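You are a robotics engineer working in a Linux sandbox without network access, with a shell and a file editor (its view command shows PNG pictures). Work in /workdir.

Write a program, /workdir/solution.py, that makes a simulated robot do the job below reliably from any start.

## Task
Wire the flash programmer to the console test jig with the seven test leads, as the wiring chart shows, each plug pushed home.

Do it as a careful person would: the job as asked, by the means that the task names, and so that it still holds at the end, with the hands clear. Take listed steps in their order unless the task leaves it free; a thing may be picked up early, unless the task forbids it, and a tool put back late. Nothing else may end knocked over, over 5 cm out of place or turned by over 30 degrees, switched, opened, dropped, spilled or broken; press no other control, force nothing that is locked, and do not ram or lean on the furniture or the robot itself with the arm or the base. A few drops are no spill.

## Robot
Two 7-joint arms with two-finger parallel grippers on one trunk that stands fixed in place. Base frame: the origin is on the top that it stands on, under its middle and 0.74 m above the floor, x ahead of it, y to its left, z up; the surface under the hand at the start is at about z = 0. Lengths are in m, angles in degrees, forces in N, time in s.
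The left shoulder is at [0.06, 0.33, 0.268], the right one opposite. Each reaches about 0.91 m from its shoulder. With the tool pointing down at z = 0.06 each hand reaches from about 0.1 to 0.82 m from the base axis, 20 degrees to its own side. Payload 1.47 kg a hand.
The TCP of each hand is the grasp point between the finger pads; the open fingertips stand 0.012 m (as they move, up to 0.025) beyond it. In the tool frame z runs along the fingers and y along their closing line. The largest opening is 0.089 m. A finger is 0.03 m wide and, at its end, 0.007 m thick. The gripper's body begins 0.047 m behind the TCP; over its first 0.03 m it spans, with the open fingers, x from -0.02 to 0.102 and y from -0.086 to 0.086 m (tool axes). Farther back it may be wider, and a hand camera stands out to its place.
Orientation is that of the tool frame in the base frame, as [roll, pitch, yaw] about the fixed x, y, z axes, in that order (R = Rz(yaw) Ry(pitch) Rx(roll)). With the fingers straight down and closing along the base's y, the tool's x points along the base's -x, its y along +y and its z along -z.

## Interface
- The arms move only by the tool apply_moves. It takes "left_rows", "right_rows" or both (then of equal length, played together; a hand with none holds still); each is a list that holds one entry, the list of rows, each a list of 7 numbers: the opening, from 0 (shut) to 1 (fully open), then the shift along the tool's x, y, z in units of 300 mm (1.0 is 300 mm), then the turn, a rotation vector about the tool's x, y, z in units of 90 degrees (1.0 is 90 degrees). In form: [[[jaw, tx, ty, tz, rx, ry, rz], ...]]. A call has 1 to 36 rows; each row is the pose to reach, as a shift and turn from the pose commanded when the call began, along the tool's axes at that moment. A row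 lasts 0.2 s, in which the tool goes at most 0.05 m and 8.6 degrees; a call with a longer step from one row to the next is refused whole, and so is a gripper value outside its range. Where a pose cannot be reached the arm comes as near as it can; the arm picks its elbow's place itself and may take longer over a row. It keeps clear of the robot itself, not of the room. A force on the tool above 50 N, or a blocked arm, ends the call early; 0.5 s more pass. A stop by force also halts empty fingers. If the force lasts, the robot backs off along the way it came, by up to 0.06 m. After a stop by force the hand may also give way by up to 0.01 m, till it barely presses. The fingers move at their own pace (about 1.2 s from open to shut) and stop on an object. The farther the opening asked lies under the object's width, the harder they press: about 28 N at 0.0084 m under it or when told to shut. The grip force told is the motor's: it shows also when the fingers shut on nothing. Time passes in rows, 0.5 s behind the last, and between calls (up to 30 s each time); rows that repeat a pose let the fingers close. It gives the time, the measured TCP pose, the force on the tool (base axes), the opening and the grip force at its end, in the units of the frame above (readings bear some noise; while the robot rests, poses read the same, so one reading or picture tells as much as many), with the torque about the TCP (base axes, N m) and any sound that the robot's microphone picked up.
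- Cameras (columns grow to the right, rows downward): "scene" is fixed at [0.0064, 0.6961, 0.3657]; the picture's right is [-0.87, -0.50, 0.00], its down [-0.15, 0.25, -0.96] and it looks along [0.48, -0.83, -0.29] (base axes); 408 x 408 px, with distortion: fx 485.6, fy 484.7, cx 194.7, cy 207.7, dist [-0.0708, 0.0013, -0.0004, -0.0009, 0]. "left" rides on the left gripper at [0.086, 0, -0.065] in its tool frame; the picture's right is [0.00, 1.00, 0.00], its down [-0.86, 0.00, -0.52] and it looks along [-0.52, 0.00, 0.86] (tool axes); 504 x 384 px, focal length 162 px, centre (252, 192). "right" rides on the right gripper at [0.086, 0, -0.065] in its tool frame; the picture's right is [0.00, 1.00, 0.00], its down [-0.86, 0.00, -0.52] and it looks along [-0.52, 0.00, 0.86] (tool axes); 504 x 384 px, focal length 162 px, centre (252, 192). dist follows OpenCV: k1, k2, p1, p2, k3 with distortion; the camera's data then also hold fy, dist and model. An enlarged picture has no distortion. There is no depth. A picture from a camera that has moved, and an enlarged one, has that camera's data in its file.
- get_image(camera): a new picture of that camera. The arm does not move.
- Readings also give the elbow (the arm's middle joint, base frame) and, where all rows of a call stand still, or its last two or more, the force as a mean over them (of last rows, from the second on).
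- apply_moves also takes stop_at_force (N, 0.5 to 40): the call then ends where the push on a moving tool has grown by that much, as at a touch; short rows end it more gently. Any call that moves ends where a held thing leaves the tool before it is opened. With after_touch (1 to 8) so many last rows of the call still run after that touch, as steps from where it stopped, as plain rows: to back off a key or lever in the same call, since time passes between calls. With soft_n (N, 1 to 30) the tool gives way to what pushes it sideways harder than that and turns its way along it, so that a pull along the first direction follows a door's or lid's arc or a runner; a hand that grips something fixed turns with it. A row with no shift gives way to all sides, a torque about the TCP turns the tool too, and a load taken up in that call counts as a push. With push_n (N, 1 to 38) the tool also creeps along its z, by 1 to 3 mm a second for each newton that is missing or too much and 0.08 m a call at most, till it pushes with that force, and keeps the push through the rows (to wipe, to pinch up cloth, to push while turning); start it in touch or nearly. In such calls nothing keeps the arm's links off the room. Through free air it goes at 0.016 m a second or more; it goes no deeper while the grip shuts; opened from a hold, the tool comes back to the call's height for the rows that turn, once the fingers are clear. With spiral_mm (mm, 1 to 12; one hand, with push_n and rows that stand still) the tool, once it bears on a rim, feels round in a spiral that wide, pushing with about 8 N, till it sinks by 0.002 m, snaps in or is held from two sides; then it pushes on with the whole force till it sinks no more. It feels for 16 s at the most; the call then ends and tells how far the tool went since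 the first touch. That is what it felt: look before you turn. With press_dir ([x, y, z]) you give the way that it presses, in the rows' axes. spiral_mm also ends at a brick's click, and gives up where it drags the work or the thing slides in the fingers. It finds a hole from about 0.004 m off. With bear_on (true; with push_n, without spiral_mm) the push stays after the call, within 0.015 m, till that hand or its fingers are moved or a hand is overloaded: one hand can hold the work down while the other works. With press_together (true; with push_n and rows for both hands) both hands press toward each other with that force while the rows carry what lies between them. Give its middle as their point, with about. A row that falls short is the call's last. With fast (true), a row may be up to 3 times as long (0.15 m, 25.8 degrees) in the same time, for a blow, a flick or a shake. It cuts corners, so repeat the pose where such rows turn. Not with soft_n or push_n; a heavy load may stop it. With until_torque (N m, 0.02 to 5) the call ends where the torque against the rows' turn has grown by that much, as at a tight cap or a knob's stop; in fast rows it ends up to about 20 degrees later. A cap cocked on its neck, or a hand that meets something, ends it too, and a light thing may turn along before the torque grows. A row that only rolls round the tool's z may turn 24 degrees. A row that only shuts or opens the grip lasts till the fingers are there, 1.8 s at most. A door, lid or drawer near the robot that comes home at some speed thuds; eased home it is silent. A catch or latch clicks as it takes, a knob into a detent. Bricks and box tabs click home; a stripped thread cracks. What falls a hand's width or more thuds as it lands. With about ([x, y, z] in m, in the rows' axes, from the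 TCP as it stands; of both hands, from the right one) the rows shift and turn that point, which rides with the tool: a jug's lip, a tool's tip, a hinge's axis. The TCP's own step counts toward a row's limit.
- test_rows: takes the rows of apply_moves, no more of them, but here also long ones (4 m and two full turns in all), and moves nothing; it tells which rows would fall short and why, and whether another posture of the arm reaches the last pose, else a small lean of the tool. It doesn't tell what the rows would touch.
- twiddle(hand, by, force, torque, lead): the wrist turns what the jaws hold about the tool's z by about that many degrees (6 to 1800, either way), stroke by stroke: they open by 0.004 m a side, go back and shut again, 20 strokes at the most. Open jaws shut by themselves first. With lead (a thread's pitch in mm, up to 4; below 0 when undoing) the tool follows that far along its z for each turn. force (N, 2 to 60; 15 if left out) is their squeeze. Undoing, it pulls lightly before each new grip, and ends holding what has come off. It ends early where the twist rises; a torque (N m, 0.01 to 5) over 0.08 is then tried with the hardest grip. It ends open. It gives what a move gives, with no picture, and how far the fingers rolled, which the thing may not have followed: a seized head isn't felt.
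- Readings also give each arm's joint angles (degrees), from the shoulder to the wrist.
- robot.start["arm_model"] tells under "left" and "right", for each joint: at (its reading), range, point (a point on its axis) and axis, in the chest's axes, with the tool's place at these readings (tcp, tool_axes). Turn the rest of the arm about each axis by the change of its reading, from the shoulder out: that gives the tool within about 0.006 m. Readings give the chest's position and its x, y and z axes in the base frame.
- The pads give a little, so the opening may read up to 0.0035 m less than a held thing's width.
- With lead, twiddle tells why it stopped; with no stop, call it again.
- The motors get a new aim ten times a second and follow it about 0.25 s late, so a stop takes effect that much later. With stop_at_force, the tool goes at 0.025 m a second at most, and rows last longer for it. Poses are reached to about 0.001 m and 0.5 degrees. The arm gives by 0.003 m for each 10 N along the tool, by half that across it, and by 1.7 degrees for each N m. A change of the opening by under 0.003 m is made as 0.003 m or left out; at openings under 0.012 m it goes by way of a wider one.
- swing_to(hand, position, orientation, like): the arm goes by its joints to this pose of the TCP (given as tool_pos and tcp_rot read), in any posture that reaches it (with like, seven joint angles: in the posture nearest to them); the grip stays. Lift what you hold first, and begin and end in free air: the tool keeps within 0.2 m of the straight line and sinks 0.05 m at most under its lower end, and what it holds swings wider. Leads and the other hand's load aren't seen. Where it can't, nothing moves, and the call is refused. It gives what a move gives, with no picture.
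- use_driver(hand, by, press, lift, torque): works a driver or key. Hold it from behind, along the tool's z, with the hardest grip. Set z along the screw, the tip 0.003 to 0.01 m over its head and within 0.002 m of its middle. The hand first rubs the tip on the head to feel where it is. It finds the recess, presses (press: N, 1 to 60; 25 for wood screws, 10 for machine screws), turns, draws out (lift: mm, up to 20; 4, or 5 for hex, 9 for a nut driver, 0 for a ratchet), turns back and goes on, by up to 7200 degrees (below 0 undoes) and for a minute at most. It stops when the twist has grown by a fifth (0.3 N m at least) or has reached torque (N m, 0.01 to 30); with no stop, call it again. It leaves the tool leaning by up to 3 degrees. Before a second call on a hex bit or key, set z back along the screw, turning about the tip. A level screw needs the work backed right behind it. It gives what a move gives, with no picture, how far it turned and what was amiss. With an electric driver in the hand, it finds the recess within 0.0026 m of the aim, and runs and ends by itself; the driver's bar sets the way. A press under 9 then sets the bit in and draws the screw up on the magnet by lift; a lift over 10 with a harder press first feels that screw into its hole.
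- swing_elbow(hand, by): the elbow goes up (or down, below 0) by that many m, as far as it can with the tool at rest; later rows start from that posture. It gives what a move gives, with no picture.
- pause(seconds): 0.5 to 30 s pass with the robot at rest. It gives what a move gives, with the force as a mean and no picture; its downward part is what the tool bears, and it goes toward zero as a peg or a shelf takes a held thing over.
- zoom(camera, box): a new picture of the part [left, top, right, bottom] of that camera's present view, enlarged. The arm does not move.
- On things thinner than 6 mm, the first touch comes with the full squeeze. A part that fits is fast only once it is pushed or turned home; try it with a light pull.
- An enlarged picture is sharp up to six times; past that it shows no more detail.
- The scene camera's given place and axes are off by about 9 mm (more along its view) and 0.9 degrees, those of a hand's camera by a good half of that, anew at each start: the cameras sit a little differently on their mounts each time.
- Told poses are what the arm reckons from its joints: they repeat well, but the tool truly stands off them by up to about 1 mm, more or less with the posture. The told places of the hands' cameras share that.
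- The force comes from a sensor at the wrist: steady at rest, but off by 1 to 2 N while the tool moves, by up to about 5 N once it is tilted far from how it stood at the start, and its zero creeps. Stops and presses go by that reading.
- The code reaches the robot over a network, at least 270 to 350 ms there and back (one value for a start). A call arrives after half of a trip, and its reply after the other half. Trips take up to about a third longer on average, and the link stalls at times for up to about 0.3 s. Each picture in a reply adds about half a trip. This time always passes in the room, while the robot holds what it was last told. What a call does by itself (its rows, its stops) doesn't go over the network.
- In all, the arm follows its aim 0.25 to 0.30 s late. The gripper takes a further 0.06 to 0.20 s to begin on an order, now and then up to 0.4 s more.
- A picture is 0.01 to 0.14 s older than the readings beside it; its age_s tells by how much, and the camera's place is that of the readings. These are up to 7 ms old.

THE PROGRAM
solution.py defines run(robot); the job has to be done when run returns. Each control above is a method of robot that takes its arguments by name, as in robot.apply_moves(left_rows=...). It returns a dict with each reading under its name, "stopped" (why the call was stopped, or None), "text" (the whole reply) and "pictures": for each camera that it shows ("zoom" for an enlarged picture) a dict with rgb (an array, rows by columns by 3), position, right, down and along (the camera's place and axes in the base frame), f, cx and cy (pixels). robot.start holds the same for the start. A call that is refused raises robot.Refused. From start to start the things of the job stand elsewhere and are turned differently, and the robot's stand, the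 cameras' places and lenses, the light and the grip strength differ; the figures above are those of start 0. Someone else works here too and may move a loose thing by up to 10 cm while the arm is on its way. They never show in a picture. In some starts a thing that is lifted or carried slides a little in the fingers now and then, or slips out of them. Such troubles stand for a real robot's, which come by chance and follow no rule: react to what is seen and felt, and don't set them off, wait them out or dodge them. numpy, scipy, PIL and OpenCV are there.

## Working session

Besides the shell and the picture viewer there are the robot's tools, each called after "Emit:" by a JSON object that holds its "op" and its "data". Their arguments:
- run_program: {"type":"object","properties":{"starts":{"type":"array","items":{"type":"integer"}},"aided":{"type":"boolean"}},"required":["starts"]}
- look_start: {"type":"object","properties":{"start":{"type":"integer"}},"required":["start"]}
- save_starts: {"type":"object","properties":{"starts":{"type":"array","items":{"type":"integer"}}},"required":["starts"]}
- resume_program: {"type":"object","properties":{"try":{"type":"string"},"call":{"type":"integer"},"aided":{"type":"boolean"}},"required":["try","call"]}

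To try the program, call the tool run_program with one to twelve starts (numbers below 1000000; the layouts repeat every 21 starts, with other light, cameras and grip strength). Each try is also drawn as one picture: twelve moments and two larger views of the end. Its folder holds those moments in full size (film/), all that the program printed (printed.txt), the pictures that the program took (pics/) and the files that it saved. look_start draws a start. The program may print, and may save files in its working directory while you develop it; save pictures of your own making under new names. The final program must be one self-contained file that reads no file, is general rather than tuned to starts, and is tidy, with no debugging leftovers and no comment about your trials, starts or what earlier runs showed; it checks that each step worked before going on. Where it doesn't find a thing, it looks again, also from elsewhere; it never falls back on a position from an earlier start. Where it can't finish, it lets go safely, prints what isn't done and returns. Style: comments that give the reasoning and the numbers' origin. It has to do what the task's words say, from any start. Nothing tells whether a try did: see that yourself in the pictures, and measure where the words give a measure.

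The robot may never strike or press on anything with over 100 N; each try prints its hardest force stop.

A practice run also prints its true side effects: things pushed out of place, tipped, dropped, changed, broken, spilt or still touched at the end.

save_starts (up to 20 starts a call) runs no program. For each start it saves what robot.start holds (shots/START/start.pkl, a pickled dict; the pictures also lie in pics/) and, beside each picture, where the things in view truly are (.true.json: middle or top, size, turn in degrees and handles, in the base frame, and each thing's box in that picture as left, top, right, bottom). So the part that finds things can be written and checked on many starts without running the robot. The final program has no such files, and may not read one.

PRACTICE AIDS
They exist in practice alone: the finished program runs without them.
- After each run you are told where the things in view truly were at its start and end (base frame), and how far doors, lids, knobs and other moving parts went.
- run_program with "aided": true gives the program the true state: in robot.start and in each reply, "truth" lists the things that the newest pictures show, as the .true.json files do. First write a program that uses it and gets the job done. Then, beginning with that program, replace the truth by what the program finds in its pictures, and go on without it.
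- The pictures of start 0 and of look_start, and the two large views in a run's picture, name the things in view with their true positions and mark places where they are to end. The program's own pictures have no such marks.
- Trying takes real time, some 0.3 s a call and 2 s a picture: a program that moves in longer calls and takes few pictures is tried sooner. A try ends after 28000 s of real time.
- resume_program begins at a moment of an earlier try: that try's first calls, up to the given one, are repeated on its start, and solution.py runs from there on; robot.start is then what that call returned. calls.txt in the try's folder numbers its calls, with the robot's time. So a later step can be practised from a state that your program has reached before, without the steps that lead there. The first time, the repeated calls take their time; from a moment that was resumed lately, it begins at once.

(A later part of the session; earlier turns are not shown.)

Emit:
{"op": "run_program", "data": {"starts": [168,169,171,173,174,178,179,180,182,183,184,187]}}

```text
start 168: the program ran to its end; ended at 994 s after 369 calls; force stops 0; side effects: none; picture: runs/023_start168/film.png
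truly, at the start (base frame, m): black test lead middle [0.336, -0.068, 0.002]; black test plug middle [0.335, 0.162, 0.006], turned 96.0 degrees; black test plug middle [0.335, -0.298, 0.006], turned 73.0 degrees; red test lead middle [0.223, 0.019, 0.003]; red test plug middle [0.285, 0.241, 0.006], turned 34.0 degrees; orange test lead middle [0.4, -0.096, 0.002]; orange test plug middle [0.407, 0.134, 0.006], turned 85.0 degrees; orange test plug middle [0.392, -0.326, 0.006], turned 99.0 degrees; yellow test lead middle [0.286, -0.173, 0.002]; yellow test plug middle [0.317, 0.055, 0.006], turned 61.0 degrees; yellow test plug middle [0.256, -0.401, 0.006], turned 83.0 degrees; green test lead middle [0.201, -0.125, 0.002]; green test plug middle [0.21, 0.101, 0.006], turned 106.0 degrees; blue test lead middle [0.366, -0.102, 0.002]; blue test plug middle [0.368, 0.128, 0.006], turned 102.0 degrees; blue test plug middle [0.363, -0.332, 0.006], turned 83.0 degrees
truly, at the end (base frame, m): black test lead middle [0.351, -0.027, 0.012]; black test plug middle [0.445, 0.145, 0.03], turned 124.0 degrees; black test plug middle [0.41, -0.19, 0.03], turned 48.0 degrees; red test lead middle [0.341, -0.019, 0.019]; red test plug middle [0.445, 0.115, 0.03], turned 175.0 degrees; red test plug middle [0.408, -0.13, 0.03], turned 11.0 degrees; orange test lead middle [0.35, -0.082, 0.012]; orange test plug middle [0.445, 0.085, 0.03], turned -106.0 degrees; orange test plug middle [0.412, -0.25, 0.03], turned -82.0 degrees; yellow test lead middle [0.322, -0.049, 0.011]; yellow test plug middle [0.445, 0.055, 0.03], turned -130.0 degrees; yellow test plug middle [0.409, -0.16, 0.03], turned 18.0 degrees; green test lead middle [0.347, -0.138, 0.02]; green test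 plug middle [0.445, 0.025, 0.03], turned -132.0 degrees; green test plug middle [0.414, -0.31, 0.03], turned -43.0 degrees; blue test lead middle [0.327, -0.083, 0.012]
Trying again: the right hand met something on its way down
All fourteen plugs are home.

start 169: the program ran to its end; ended at 873 s after 330 calls; force stops 0; side effects: none; picture: runs/023_start169/film.png
truly, at the start (base frame, m): black test lead middle [0.335, 0.032, 0.002]; black test plug middle [0.335, 0.262, 0.006], turned 96.0 degrees; black test plug middle [0.335, -0.198, 0.006], turned 73.0 degrees; red test lead middle [0.31, -0.122, 0.002]; red test plug middle [0.321, 0.108, 0.006], turned 81.0 degrees; red test plug middle [0.3, -0.352, 0.006], turned 95.0 degrees; orange test lead middle [0.389, 0.075, 0.002]; orange test plug middle [0.395, 0.305, 0.006], turned 89.0 degrees; orange test plug middle [0.384, -0.154, 0.006], turned 98.0 degrees; yellow test lead middle [0.263, -0.033, 0.002]; yellow test plug middle [0.274, 0.188, 0.006], turned 67.0 degrees; yellow test plug middle [0.265, -0.254, 0.006], turned 90.0 degrees; green test lead middle [0.172, 0.048, 0.002]; green test plug middle [0.161, 0.277, 0.006], turned 111.0 degrees; green test plug middle [0.184, -0.182, 0.006], turned 97.0 degrees; blue test lead middle [0.403, 0.004, 0.002]
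truly, at the end (base frame, m): black test lead middle [0.363, 0.075, 0.012]; black test plug middle [0.445, 0.245, 0.03], turned -118.0 degrees; black test plug middle [0.445, -0.085, 0.03], turned 37.0 degrees; red test lead middle [0.338, 0.093, 0.013]; red test plug middle [0.445, 0.215, 0.03], turned 174.0 degrees; red test plug middle [0.445, -0.025, 0.03], turned -70.0 degrees; orange test lead middle [0.364, 0.022, 0.012]; orange test plug middle [0.445, 0.185, 0.03], turned 122.0 degrees; orange test plug middle [0.445, -0.145, 0.03], turned -21.0 degrees; yellow test lead middle [0.333, 0.048, 0.015]; yellow test plug middle [0.445, 0.155, 0.03], turned 132.0 degrees; yellow test plug middle [0.445, -0.055, 0.03], turned -27.0 degrees; green test lead middle [0.359, -0.041, 0.021]; green test plug middle [0.445, 0.125, 0.03], turned -136.0 degrees; green test plug middle [0.445, -0.205, 0.03], turned 62.0 degrees; blue test lead middle [0.344, 0.012, 0.013]
Looking again: the chart could not be read
All fourteen plugs are home.

start 171: the program ran to its end; ended at 975 s after 366 calls; force stops 0; side effects: none; picture: runs/023_start171/film.png
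truly, at the start (base frame, m): black test lead middle [0.255, 0.069, 0.002]; black test plug middle [0.226, 0.297, 0.006], turned 123.0 degrees; black test plug middle [0.297, -0.157, 0.006], turned 46.0 degrees; red test lead middle [0.17, -0.088, 0.002]; red test plug middle [0.182, 0.142, 0.006], turned 80.0 degrees; red test plug middle [0.16, -0.317, 0.006], turned 70.0 degrees; orange test lead middle [0.354, -0.034, 0.002]; orange test plug middle [0.364, 0.196, 0.006], turned 84.0 degrees; orange test plug middle [0.344, -0.264, 0.006], turned 98.0 degrees; yellow test lead middle [0.274, -0.151, 0.002]; yellow test plug middle [0.214, 0.07, 0.006], turned 99.0 degrees; yellow test plug middle [0.338, -0.371, 0.006], turned -81.0 degrees; green test lead middle [0.102, 0.026, 0.002]; green test plug middle [0.036, 0.246, 0.006], turned 149.0 degrees; green test plug middle [0.179, -0.191, 0.006], turned 111.0 degrees; blue test lead middle [0.319, -0.06, 0.003]
truly, at the end (base frame, m): black test lead middle [0.293, 0.04, 0.012]; black test plug middle [0.395, 0.195, 0.03], turned 164.0 degrees; black test plug middle [0.373, -0.12, 0.03], turned -54.0 degrees; red test lead middle [0.278, 0.055, 0.013]; red test plug middle [0.395, 0.165, 0.03], turned -134.0 degrees; red test plug middle [0.379, -0.06, 0.03], turned 5.0 degrees; orange test lead middle [0.322, -0.016, 0.011]; orange test plug middle [0.395, 0.135, 0.03], turned -115.0 degrees; orange test plug middle [0.366, -0.179, 0.03], turned -14.0 degrees; yellow test lead middle [0.297, -0.026, 0.011]; yellow test plug middle [0.395, 0.105, 0.03], turned -115.0 degrees; yellow test plug middle [0.376, -0.09, 0.03], turned -98.0 degrees; green test lead middle [0.286, -0.077, 0.014]; green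 test plug middle [0.395, 0.075, 0.03], turned -174.0 degrees; green test plug middle [0.36, -0.239, 0.03], turned 45.0 degrees; blue test lead middle [0.3, -0.007, 0.011]
All fourteen plugs are home.

start 173: the program ran to its end; ended at 1582 s after 575 calls; force stops 1, the hardest at 50 N; side effects: none; picture: runs/023_start173/film.png
truly, at the start (base frame, m): black test lead middle [0.303, 0.053, 0.002]; black test plug middle [0.324, 0.282, 0.006], turned 90.0 degrees; black test plug middle [0.282, -0.176, 0.006], turned 64.0 degrees; red test lead middle [0.176, -0.088, 0.003]; red test plug middle [0.186, 0.135, 0.006], turned 67.0 degrees; red test plug middle [0.168, -0.314, 0.006], turned 115.0 degrees; orange test lead middle [0.363, 0.037, 0.002]; orange test plug middle [0.357, 0.267, 0.006], turned 88.0 degrees; orange test plug middle [0.368, -0.192, 0.006], turned 102.0 degrees; yellow test lead middle [0.267, -0.153, 0.002]; yellow test plug middle [0.267, 0.077, 0.006], turned -80.0 degrees; yellow test plug middle [0.28, -0.383, 0.006], turned -52.0 degrees; green test lead middle [0.2, 0.059, 0.002]; green test plug middle [0.245, 0.281, 0.006], turned 98.0 degrees; green test plug middle [0.15, -0.159, 0.006], turned 64.0 degrees; blue test lead middle [0.319, -0.094, 0.002]
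truly, at the end (base frame, m): black test lead middle [0.312, 0.024, 0.01]; black test plug middle [0.396, 0.195, 0.03], turned -111.0 degrees; black test plug middle [0.395, -0.135, 0.03], turned -67.0 degrees; red test lead middle [0.346, 0.096, 0.039]; red test plug middle [0.396, 0.165, 0.03], turned -104.0 degrees; red test plug middle [0.395, -0.075, 0.03], turned -73.0 degrees; orange test lead middle [0.314, -0.017, 0.007]; orange test plug middle [0.395, 0.135, 0.03], turned -107.0 degrees; orange test plug middle [0.378, -0.219, 0.006], turned 82.0 degrees; yellow test lead middle [0.226, -0.085, 0.01]; yellow test plug middle [0.16, -0.027, 0.006], turned -80.0 degrees; yellow test plug middle [0.395, -0.105, 0.03], turned -83.0 degrees; green test lead middle [0.319, -0.076, 0.025]; green test plug middle [0.396, 0.075, 0.03], turned -109.0 degrees; green test plug middle [0.395, -0.255, 0.03], turned 18.0 degrees; blue test lead middle [0.296, -0.032, 0.012]
Trying again: the lead in the left hand did not come along
Laying the blue plug down where it is: the lead in the left hand did not come along
Trying again: the lead in the right hand did not come along
Trying again: the yellow cable is no longer there
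Trying again: the left fingers shut to 11.2 mm
Trying again: the left fingers shut to 10.9 mm
Trying again: the left fingers shut to 11.2 mm
Trying again: the yellow cable is no longer there
Trying again: the lead in the right hand did not come along
Trying again: the right hand met something on its way down
Trying again: the plug did not snap into the programmer
Laying the yellow plug down where it is: the lead in the left hand did not come along
Trying again: the left hand met something on its way down
Trying again: the yellow cable is no longer there
Trying again: the right fingers shut to 0.0 mm
Not done: orange in the jig, yellow in the programmer, white in the jig

start 174: the program ran to its end; ended at 1152 s after 431 calls; force stops 0; side effects: none; picture: runs/023_start174/film.png
truly, at the start (base frame, m): black test lead middle [0.335, -0.07, 0.002]; black test plug middle [0.373, 0.156, 0.006], turned 83.0 degrees; black test plug middle [0.295, -0.296, 0.006], turned -40.0 degrees; red test lead middle [0.194, 0.008, 0.002]; red test plug middle [0.195, 0.238, 0.006], turned 86.0 degrees; red test plug middle [0.195, -0.222, 0.006], turned 96.0 degrees; orange test lead middle [0.353, 0.018, 0.003]; orange test plug middle [0.345, 0.244, 0.006], turned 112.0 degrees; orange test plug middle [0.345, -0.204, 0.006], turned 115.0 degrees; yellow test lead middle [0.222, 0.108, 0.002]; yellow test plug middle [0.233, 0.338, 0.006], turned 66.0 degrees; yellow test plug middle [0.212, -0.122, 0.006], turned 89.0 degrees; green test lead middle [0.146, -0.005, 0.002]; green test plug middle [0.162, 0.224, 0.006], turned 104.0 degrees; green test plug middle [0.13, -0.235, 0.006], turned 90.0 degrees; blue test lead middle [0.31, 0.02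, 0.003]
truly, at the end (base frame, m): black test lead middle [0.309, 0.092, 0.01]; black test plug middle [0.395, 0.245, 0.03], turned 102.0 degrees; black test plug middle [0.366, -0.089, 0.03], turned -50.0 degrees; red test lead middle [0.275, 0.099, 0.014]; red test plug middle [0.395, 0.215, 0.03], turned -133.0 degrees; red test plug middle [0.369, -0.029, 0.03], turned -47.0 degrees; orange test lead middle [0.299, 0.021, 0.014]; orange test plug middle [0.395, 0.185, 0.03], turned 165.0 degrees; orange test plug middle [0.364, -0.149, 0.03], turned 9.0 degrees; yellow test lead middle [0.271, 0.056, 0.013]; yellow test plug middle [0.395, 0.155, 0.03], turned -147.0 degrees; yellow test plug middle [0.368, -0.059, 0.03], turned 25.0 degrees; green test lead middle [0.295, -0.035, 0.022]; green test plug middle [0.395, 0.125, 0.03], turned -126.0 degrees; green test plug middle [0.362, -0.208, 0.03], turned -38.0 degrees; blue test lead middle [0.281, -0.017, 0.013]
Trying again: another lead is in the way at the orange plug
Trying again: the lead in the left hand did not come along
Trying again: the lead in the left hand did not come along
Laying the orange plug down where it is: the lead in the left hand did not come along
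All fourteen plugs are home.

start 178: the program ran to its end; ended at 1051 s after 392 calls; force stops 0; side effects: none; picture: runs/023_start178/film.png
truly, at the start (base frame, m): black test lead middle [0.406, -0.16, 0.002]; black test plug middle [0.429, 0.069, 0.006], turned 89.0 degrees; black test plug middle [0.382, -0.388, 0.006], turned 68.0 degrees; red test lead middle [0.262, -0.001, 0.003]; red test plug middle [0.292, 0.225, 0.006], turned 110.0 degrees; red test plug middle [0.228, -0.227, 0.006], turned 22.0 degrees; orange test lead middle [0.401, -0.008, 0.002]; orange test plug middle [0.415, 0.222, 0.006], turned 83.0 degrees; orange test plug middle [0.387, -0.237, 0.006], turned 97.0 degrees; yellow test lead middle [0.267, -0.114, 0.003]; yellow test plug middle [0.238, 0.113, 0.012], turned -28.0 degrees; yellow test plug middle [0.268, -0.343, 0.006], turned 152.0 degrees; green test lead middle [0.225, -0.081, 0.002]; green test plug middle [0.24, 0.148, 0.006], turned -94.0 degrees; green test plug middle [0.209, -0.311, 0.006], turned -40.0 degrees; blue test lead middle [0.343, -0.112, 0.002]
truly, at the end (base frame, m): black test lead middle [0.346, -0.006, 0.011]; black test plug middle [0.445, 0.145, 0.03], turned -96.0 degrees; black test plug middle [0.423, -0.169, 0.03], turned -70.0 degrees; red test lead middle [0.326, 0.0, 0.015]; red test plug middle [0.445, 0.115, 0.03], turned 17.0 degrees; red test plug middle [0.425, -0.109, 0.03], turned 25.0 degrees; orange test lead middle [0.382, -0.036, 0.021]; orange test plug middle [0.445, 0.085, 0.03], turned -88.0 degrees; orange test plug middle [0.422, -0.229, 0.03], turned -92.0 degrees; yellow test lead middle [0.324, -0.048, 0.015]; yellow test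 plug middle [0.445, 0.055, 0.03], turned 123.0 degrees; yellow test plug middle [0.424, -0.139, 0.03], turned 54.0 degrees; green test lead middle [0.341, -0.129, 0.02]; green test plug middle [0.445, 0.025, 0.03], turned -130.0 degrees; green test plug middle [0.42, -0.289, 0.03], turned -89.0 degrees; blue test lead middle [0.32, -0.091, 0.012]
Trying again: the lead in the left hand did not come along
Trying again: another lead is in the way at the orange plug
Trying again: the lead in the right hand did not come along
All fourteen plugs are home.

start 179: the program ran to its end; ended at 962 s after 364 calls; force stops 0; side effects: none; picture: runs/023_start179/film.png
truly, at the start (base frame, m): black test lead middle [0.356, 0.089, 0.004]; black test plug middle [0.428, 0.305, 0.006], turned 35.0 degrees; black test plug middle [0.309, -0.131, 0.006], turned -31.0 degrees; red test lead middle [0.241, 0.115, 0.002]; red test plug middle [0.296, 0.337, 0.006], turned 66.0 degrees; red test plug middle [0.19, -0.109, 0.006], turned 87.0 degrees; orange test lead middle [0.37, 0.075, 0.005]; orange test plug middle [0.381, 0.298, 0.006], turned 4.0 degrees; orange test plug middle [0.381, -0.15, 0.006], turned 88.0 degrees; yellow test lead middle [0.259, 0.076, 0.003]; yellow test plug middle [0.244, 0.305, 0.006], turned 49.0 degrees; yellow test plug middle [0.277, -0.153, 0.006], turned 153.0 degrees; green test lead middle [0.278, -0.047, 0.002]; green test plug middle [0.288, 0.183, 0.006], turned 99.0 degrees; green test plug middle [0.27, -0.276, 0.006], turned 87.0 degrees; blue test lead middle [0.377, -0.023, 0.002]
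truly, at the end (base frame, m): black test lead middle [0.354, 0.088, 0.018]; black test plug middle [0.445, 0.245, 0.03], turned 133.0 degrees; black test plug middle [0.422, -0.084, 0.03], turned 68.0 degrees; red test lead middle [0.326, 0.1, 0.015]; red test plug middle [0.445, 0.215, 0.03], turned -125.0 degrees; red test plug middle [0.421, -0.025, 0.03], turned -61.0 degrees; orange test lead middle [0.352, 0.017, 0.013]; orange test plug middle [0.445, 0.185, 0.03], turned -165.0 degrees; orange test plug middle [0.422, -0.144, 0.03], turned -54.0 degrees; yellow test lead middle [0.322, 0.053, 0.014]; yellow test plug middle [0.445, 0.155, 0.03], turned -171.0 degrees; yellow test plug middle [0.421, -0.054, 0.03], turned -70.0 degrees; green test lead middle [0.353, -0.024, 0.018]; green test plug middle [0.445, 0.125, 0.03], turned -154.0 degrees; green test plug middle [0.422, -0.204, 0.03], turned 86.0 degrees; blue test lead middle [0.377, -0.007, 0.011]
Trying again: the lead in the left hand did not come along
Trying again: the left hand met something on its way down
All fourteen plugs are home.

start 180: the program ran to its end; ended at 986 s after 369 calls; force stops 0; side effects: none; picture: runs/023_start180/film.png
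truly, at the start (base frame, m): black test lead middle [0.334, -0.068, 0.003]; black test plug middle [0.335, 0.163, 0.006], turned -91.0 degrees; black test plug middle [0.335, -0.298, 0.006], turned 92.0 degrees; red test lead middle [0.344, -0.174, 0.004]; red test plug middle [0.436, 0.022, 0.006], turned 49.0 degrees; red test plug middle [0.298, -0.395, 0.006], turned 113.0 degrees; orange test lead middle [0.393, -0.084, 0.002]; orange test plug middle [0.383, 0.145, 0.006], turned 97.0 degrees; orange test plug middle [0.395, -0.314, 0.006], turned 103.0 degrees; yellow test lead middle [0.252, -0.058, 0.002]; yellow test plug middle [0.243, 0.172, 0.006], turned 71.0 degrees; yellow test plug middle [0.262, -0.288, 0.006], turned 94.0 degrees; green test lead middle [0.165, -0.035, 0.002]; green test plug middle [0.124, 0.191, 0.006], turned 119.0 degrees; green test plug middle [0.207, -0.261, 0.006], turned 105.0 degrees; blue test lead middle [0.373, 0.008, 0.002]
truly, at the end (base frame, m): black test lead middle [0.344, -0.013, 0.012]; black test plug middle [0.447, 0.146, 0.03], turned -115.0 degrees; black test plug middle [0.421, -0.163, 0.03], turned -45.0 degrees; red test lead middle [0.348, -0.031, 0.017]; red test plug middle [0.446, 0.115, 0.03], turned -154.0 degrees; red test plug middle [0.427, -0.103, 0.03], turned -98.0 degrees; orange test lead middle [0.345, -0.058, 0.012]; orange test plug middle [0.446, 0.086, 0.03], turned -154.0 degrees; orange test plug middle [0.415, -0.223, 0.03], turned -27.0 degrees; yellow test lead middle [0.321, -0.033, 0.014]; yellow test plug middle [0.446, 0.056, 0.03], turned 137.0 degrees; yellow test plug middle [0.425, -0.133, 0.03], turned -85.0 degrees; green test lead middle [0.334, -0.12, 0.019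]; green test plug middle [0.446, 0.026, 0.03], turned 144.0 degrees; green test plug middle [0.409, -0.282, 0.03], turned 61.0 degrees; blue test lead middle [0.351, -0.06, 0.01]
All fourteen plugs are home.

start 182: the program ran to its end; ended at 1031 s after 372 calls; force stops 0; side effects: none; picture: runs/023_start182/film.png
truly, at the start (base frame, m): black test lead middle [0.288, -0.085, 0.002]; black test plug middle [0.289, 0.145, 0.006], turned 103.0 degrees; black test plug middle [0.287, -0.315, 0.006], turned 72.0 degrees; red test lead middle [0.202, -0.15, 0.003]; red test plug middle [0.202, 0.077, 0.007], turned -4.0 degrees; red test plug middle [0.208, -0.378, 0.006], turned 151.0 degrees; orange test lead middle [0.309, -0.001, 0.003]; orange test plug middle [0.26, 0.224, 0.006], turned -36.0 degrees; orange test plug middle [0.371, -0.223, 0.006], turned 111.0 degrees; yellow test lead middle [0.202, -0.069, 0.003]; yellow test plug middle [0.193, 0.16, 0.006], turned -55.0 degrees; yellow test plug middle [0.217, -0.296, 0.006], turned 101.0 degrees; green test lead middle [0.12, -0.062, 0.002]; green test plug middle [0.155, -0.29, 0.006], turned 103.0 degrees; blue test lead middle [0.348, -0.118, 0.002]; blue test plug middle [0.364, 0.111, 0.006], turned 98.0 degrees
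truly, at the end (base frame, m): black test lead middle [0.294, -0.011, 0.014]; black test plug middle [0.395, 0.145, 0.03], turned -155.0 degrees; black test plug middle [0.371, -0.169, 0.03], turned 18.0 degrees; red test lead middle [0.279, -0.016, 0.013]; red test plug middle [0.395, 0.115, 0.03], turned 160.0 degrees; red test plug middle [0.37, -0.11, 0.03], turned -52.0 degrees; orange test lead middle [0.293, -0.071, 0.014]; orange test plug middle [0.395, 0.085, 0.03], turned -129.0 degrees; orange test plug middle [0.371, -0.229, 0.03], turned -64.0 degrees; yellow test lead middle [0.27, -0.033, 0.013]; yellow test plug middle [0.395, 0.055, 0.03], turned 111.0 degrees; yellow test plug middle [0.371, -0.14, 0.03], turned 37.0 degrees; green test lead middle [0.292, -0.131, 0.021]; green test plug middle [0.395, 0.025, 0.03], turned -102.0 degrees; green test plug middle [0.371, -0.29, 0.03], turned 6.0 degrees; blue test lead middle [0.31, -0.096, 0.01]
Trying again: the lead in the right hand did not come along
All fourteen plugs are home.

start 183: the program ran to its end; ended at 1637 s after 600 calls; force stops 0; side effects: none; picture: runs/023_start183/film.png
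truly, at the start (base frame, m): black test lead middle [0.325, 0.103, 0.003]; black test plug middle [0.281, 0.329, 0.006], turned 23.0 degrees; black test plug middle [0.372, -0.122, 0.007], turned -169.0 degrees; red test lead middle [0.207, 0.114, 0.003]; red test plug middle [0.235, 0.342, 0.006], turned 104.0 degrees; red test plug middle [0.179, -0.115, 0.006], turned 83.0 degrees; orange test lead middle [0.378, -0.053, 0.002]; orange test plug middle [0.37, 0.177, 0.006], turned 91.0 degrees; orange test plug middle [0.385, -0.283, 0.006], turned 99.0 degrees; yellow test lead middle [0.226, 0.029, 0.003]; yellow test plug middle [0.206, 0.255, 0.006], turned 62.0 degrees; yellow test plug middle [0.212, -0.2, 0.006], turned 85.0 degrees; green test lead middle [0.207, -0.09, 0.002]; green test plug middle [0.145, 0.13, 0.006], turned 128.0 degrees; green test plug middle [0.27, -0.311, 0.006], turned 129.0 degrees; blue test lead middle [0.361, 0.021, 0.002]
truly, at the end (base frame, m): black test lead middle [0.303, 0.087, 0.013]; black test plug middle [0.395, 0.245, 0.03], turned -137.0 degrees; black test plug middle [0.387, -0.073, 0.03], turned 14.0 degrees; red test lead middle [0.283, 0.106, 0.013]; red test plug middle [0.395, 0.215, 0.03], turned -159.0 degrees; red test plug middle [0.39, -0.013, 0.03], turned -13.0 degrees; orange test lead middle [0.309, 0.018, 0.012]; orange test plug middle [0.395, 0.185, 0.03], turned 95.0 degrees; orange test plug middle [0.384, -0.133, 0.03], turned -20.0 degrees; yellow test lead middle [0.279, 0.06, 0.014]; yellow test plug middle [0.395, 0.155, 0.03], turned -153.0 degrees; yellow test plug middle [0.388, -0.043, 0.03], turned 39.0 degrees; green test lead middle [0.297, -0.032, 0.019]; green test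 plug middle [0.395, 0.125, 0.03], turned -162.0 degrees; green test plug middle [0.381, -0.192, 0.03], turned -21.0 degrees; blue test lead middle [0.277, 0.008, 0.012]
Trying again: the white cable is no longer there
All fourteen plugs are home.

start 184: the program ran to its end; ended at 921 s after 338 calls; force stops 0; side effects: none; picture: runs/023_start184/film.png
truly, at the start (base frame, m): black test lead middle [0.366, -0.05, 0.002]; black test plug middle [0.334, 0.178, 0.006], turned 102.0 degrees; black test plug middle [0.396, -0.278, 0.006], turned 82.0 degrees; red test lead middle [0.268, -0.081, 0.002]; red test plug middle [0.242, 0.135, 0.006], turned 102.0 degrees; red test plug middle [0.277, -0.299, 0.006], turned 98.0 degrees; orange test lead middle [0.398, 0.086, 0.002]; orange test plug middle [0.404, 0.316, 0.006], turned 85.0 degrees; orange test plug middle [0.391, -0.144, 0.006], turned 99.0 degrees; yellow test lead middle [0.261, -0.002, 0.003]; yellow test plug middle [0.268, 0.227, 0.006], turned 69.0 degrees; yellow test plug middle [0.255, -0.23, 0.006], turned 70.0 degrees; green test lead middle [0.216, 0.088, 0.002]; green test plug middle [0.217, 0.318, 0.006], turned 112.0 degrees; green test plug middle [0.215, -0.142, 0.006], turned 92.0 degrees; blue test lead middle [0.43, -0.015, 0.002]
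truly, at the end (base frame, m): black test lead middle [0.366, 0.069, 0.015]; black test plug middle [0.445, 0.245, 0.03], turned -94.0 degrees; black test plug middle [0.445, -0.085, 0.03], turned -31.0 degrees; red test lead middle [0.353, 0.067, 0.018]; red test plug middle [0.445, 0.215, 0.03], turned 175.0 degrees; red test plug middle [0.445, -0.025, 0.03], turned -93.0 degrees; orange test lead middle [0.362, 0.018, 0.014]; orange test plug middle [0.445, 0.185, 0.03], turned -102.0 degrees; orange test plug middle [0.445, -0.145, 0.03], turned -48.0 degrees; yellow test lead middle [0.333, 0.058, 0.014]; yellow test plug middle [0.445, 0.155, 0.03], turned 147.0 degrees; yellow test plug middle [0.445, -0.055, 0.03], turned 52.0 degrees; green test lead middle [0.358, -0.039, 0.02]; green test plug middle [0.445, 0.125, 0.03], turned -177.0 degrees; green test plug middle [0.445, -0.205, 0.03], turned 95.0 degrees; blue test lead middle [0.339, 0.006, 0.012]
All fourteen plugs are home.

start 187: the program ran to its end; ended at 909 s after 345 calls; force stops 0; side effects: none; picture: runs/023_start187/film.png
truly, at the start (base frame, m): black test lead middle [0.395, 0.106, 0.003]; black test plug middle [0.454, 0.329, 0.006], turned 78.0 degrees; black test plug middle [0.336, -0.116, 0.006], turned 76.0 degrees; red test lead middle [0.238, 0.099, 0.002]; red test plug middle [0.236, 0.329, 0.006], turned 86.0 degrees; red test plug middle [0.241, -0.131, 0.006], turned 97.0 degrees; orange test lead middle [0.408, 0.004, 0.003]; orange test plug middle [0.419, 0.234, 0.006], turned 87.0 degrees; orange test plug middle [0.398, -0.225, 0.006], turned 106.0 degrees; yellow test lead middle [0.315, 0.1, 0.003]; yellow test plug middle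 [0.36, 0.322, 0.006], turned 60.0 degrees; yellow test plug middle [0.276, -0.121, 0.006], turned 49.0 degrees; green test lead middle [0.165, 0.071, 0.002]; green test plug middle [0.19, 0.3, 0.006], turned 102.0 degrees; green test plug middle [0.139, -0.158, 0.006], turned 88.0 degrees; blue test lead middle [0.355, 0.003, 0.002]
truly, at the end (base frame, m): black test lead middle [0.343, 0.098, 0.013]; black test plug middle [0.445, 0.245, 0.03], turned -116.0 degrees; black test plug middle [0.423, -0.063, 0.03], turned -6.0 degrees; red test lead middle [0.325, 0.109, 0.014]; red test plug middle [0.445, 0.215, 0.03], turned -178.0 degrees; red test plug middle [0.428, -0.003, 0.03], turned -50.0 degrees; orange test lead middle [0.344, 0.038, 0.012]; orange test plug middle [0.445, 0.185, 0.03], turned -152.0 degrees; orange test plug middle [0.418, -0.123, 0.03], turned 68.0 degrees; yellow test lead middle [0.325, 0.06, 0.013]; yellow test plug middle [0.445, 0.155, 0.03], turned -111.0 degrees; yellow test plug middle [0.426, -0.033, 0.03], turned -43.0 degrees; green test lead middle [0.336, -0.023, 0.019]; green test plug middle [0.445, 0.125, 0.03], turned 156.0 degrees; green test plug middle [0.414, -0.182, 0.03], turned -81.0 degrees; blue test lead middle [0.323, 0.021, 0.012]
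All fourteen plugs are home.
```

```bash
cd /workdir && python -m dev.fin 023; ls runs/023_start173 runs/023_start173/pics | head -150; cat dev/fin.py; cat dev/rec.py
```

```text
runs/023_start173:
calls.txt
film
film.png
pics
printed.txt
solution.py

runs/023_start173/pics:
000_left.json
000_left.png
000_right.json
000_right.png
000_scene.json
000_scene.png
005_zoom.json
005_zoom.png
007_zoom.json
007_zoom.png
009_zoom.json
009_zoom.png
012_zoom.json
012_zoom.png
014_zoom.json
014_zoom.png
018_zoom.json
018_zoom.png
020_zoom.json
020_zoom.png
023_zoom.json
023_zoom.png
025_zoom.json
025_zoom.png
028_zoom.json
028_zoom.png
030_zoom.json
030_zoom.png
033_zoom.json
033_zoom.png
034_zoom.json
034_zoom.png
037_zoom.json
037_zoom.png
046_zoom.json
046_zoom.png
061_zoom.json
061_zoom.png
062_zoom.json
062_zoom.png
065_zoom.json
065_zoom.png
080_zoom.json
080_zoom.png
081_zoom.json
081_zoom.png
084_zoom.json
084_zoom.png
092_zoom.json
092_zoom.png
105_zoom.json
105_zoom.png
106_zoom.json
106_zoom.png
109_zoom.json
109_zoom.png
116_zoom.json
116_zoom.png
129_zoom.json
129_zoom.png
131_zoom.json
131_zoom.png
133_zoom.json
133_zoom.png
140_zoom.json
140_zoom.png
153_zoom.json
153_zoom.png
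154_zoom.json
154_zoom.png
156_zoom.json
156_zoom.png
162_zoom.json
162_zoom.png
171_zoom.json
171_zoom.png
172_zoom.json
172_zoom.png
177_zoom.json
177_zoom.png
184_zoom.json
184_zoom.png
198_zoom.json
198_zoom.png
199_zoom.json
199_zoom.png
201_zoom.json
201_zoom.png
207_zoom.json
207_zoom.png
214_zoom.json
214_zoom.png
228_zoom.json
228_zoom.png
229_zoom.json
229_zoom.png
231_zoom.json
231_zoom.png
234_zoom.json
234_zoom.png
241_zoom.json
241_zoom.png
242_zoom.json
242_zoom.png
244_zoom.json
244_zoom.png
248_zoom.json
248_zoom.png
251_zoom.json
251_zoom.png
252_zoom.json
252_zoom.png
254_zoom.json
254_zoom.png
257_zoom.json
257_zoom.png
263_zoom.json
263_zoom.png
264_zoom.json
264_zoom.png
266_zoom.json
266_zoom.png
269_zoom.json
269_zoom.png
276_zoom.json
276_zoom.png
277_zoom.json
277_zoom.png
279_zoom.json
279_zoom.png
282_zoom.json
282_zoom.png
289_zoom.json
289_zoom.png
307_zoom.json
307_zoom.png
308_zoom.json
308_zoom.png
312_zoom.json
312_zoom.png
319_zoom.json
from dev.h import *
ims=[]
for d in sorted(glob.glob(f'runs/{sys.argv[1]}*')):
    r=d[5:]; fs=picfiles(r); row=[]
    for k in (-4,-2):
        im=P(r,k)['rgb']; h,w=im.shape[:2]
        row.append(cv2.resize(im[::-1,::-1][int(h*.36):int(h*.80),int(w*.06):int(w*.94)],(420,160),interpolation=cv2.INTER_AREA))
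    im=np.ascontiguousarray(np.hstack(row)); cv2.putText(im,r[9:],(2,155),0,0.6,(255,0,255),2); ims.append(im)
while len(ims)%2: ims.append(ims[0]*0)
cv2.imwrite('view/a.png',np.vstack([np.hstack(ims[i:i+2]) for i in range(0,len(ims),2)])[...,::-1])


# ---- development recorder (not part of the final program)
import time as _time, builtins as _b
_log = open('log.txt', 'w')
np.set_printoptions(precision=4, suppress=True, linewidth=200)
def note(*a):
    _log.write(' '.join(('%.4f' % x if isinstance(x, (float, np.floating)) else str(x)) for x in a) + '\n'); _log.flush()
def print(*a):
    note('PRINT', *a)
    if str(a[0]).startswith(('Not', 'All')): _b.print(a[0][:60])
class _Rec:
    def __init__(s, r): s._r = r; s.start = r.start; s.Refused = r.Refused; s.n = 0; s.pics = 0; s.t0 = _time.time(); s.cpu = _time.process_time()
    def __getattr__(s, name):
        f = getattr(s._r, name)
        def g(**kw):
            c = _time.process_time() - s.cpu
            try: r = f(**kw)
            except s._r.Refused as e:
                note('  REFUSED', name, str(e)[:300]); raise
            s.n += 1; s.cpu = _time.process_time()
            if name in ('zoom', 'get_image'):
                note(f'  #{s.n} pic {s.pics} {kw["camera"]} {kw.get("box")} cpu {c:.1f}'); s.pics += 1
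            elif 'time' in r:
                h = kw.get('hand') or ('left' if 'left_rows' in kw else 'right')
                ex = [l for l in r['text'].split('\n') if not l.startswith(('left_', 'right_', 'chest', 'time', 'left joints', 'right joints', 'stops so'))]
                note(f'  #{s.n} {name[:5]} {h[0]} t={r["time"]} real={_time.time()-s.t0:.0f} cpu {c:.1f}', r[h+'_tool_pos'], r[h+'_tcp_rot'], 'F', r.get(h+'_mean force', r[h+'_wrist_force']), 'w', r[h+'_grip_width'], 'el', r[h+'_elbow'][1], 'j', [round(x) for x in r[h+'_joint angles'][4:]], [e[:110] for e in ex] or '')
            return r
        return g
_run = run
def run(robot):
    try: _run(_Rec(robot))
    except BaseException:
        import traceback; note(traceback.format_exc()); raise
_dumps = []
def dump(job):
    import pickle
    if not _dumps:
        pickle.dump(({h: a.mount for h, a in job.arms.items()}, {h: (b.pose, b.labels, b.top) for h, b in job.boxes.items()}), open('cal.pkl', 'wb'))
    _dumps.append(dict(pic=job.robot.pics - 2, n=len(job.bench.views), troubles=dict(job.troubles), poses={h: b.pose.copy() for h, b in job.boxes.items()}, home=set(job.home), failures=list(job.failures), wiring=job.wiring))
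    pickle.dump(_dumps, open('surveys.pkl', 'wb'))
    note('SURVEY', len(_dumps) - 1, 'h', len(job.home))
```

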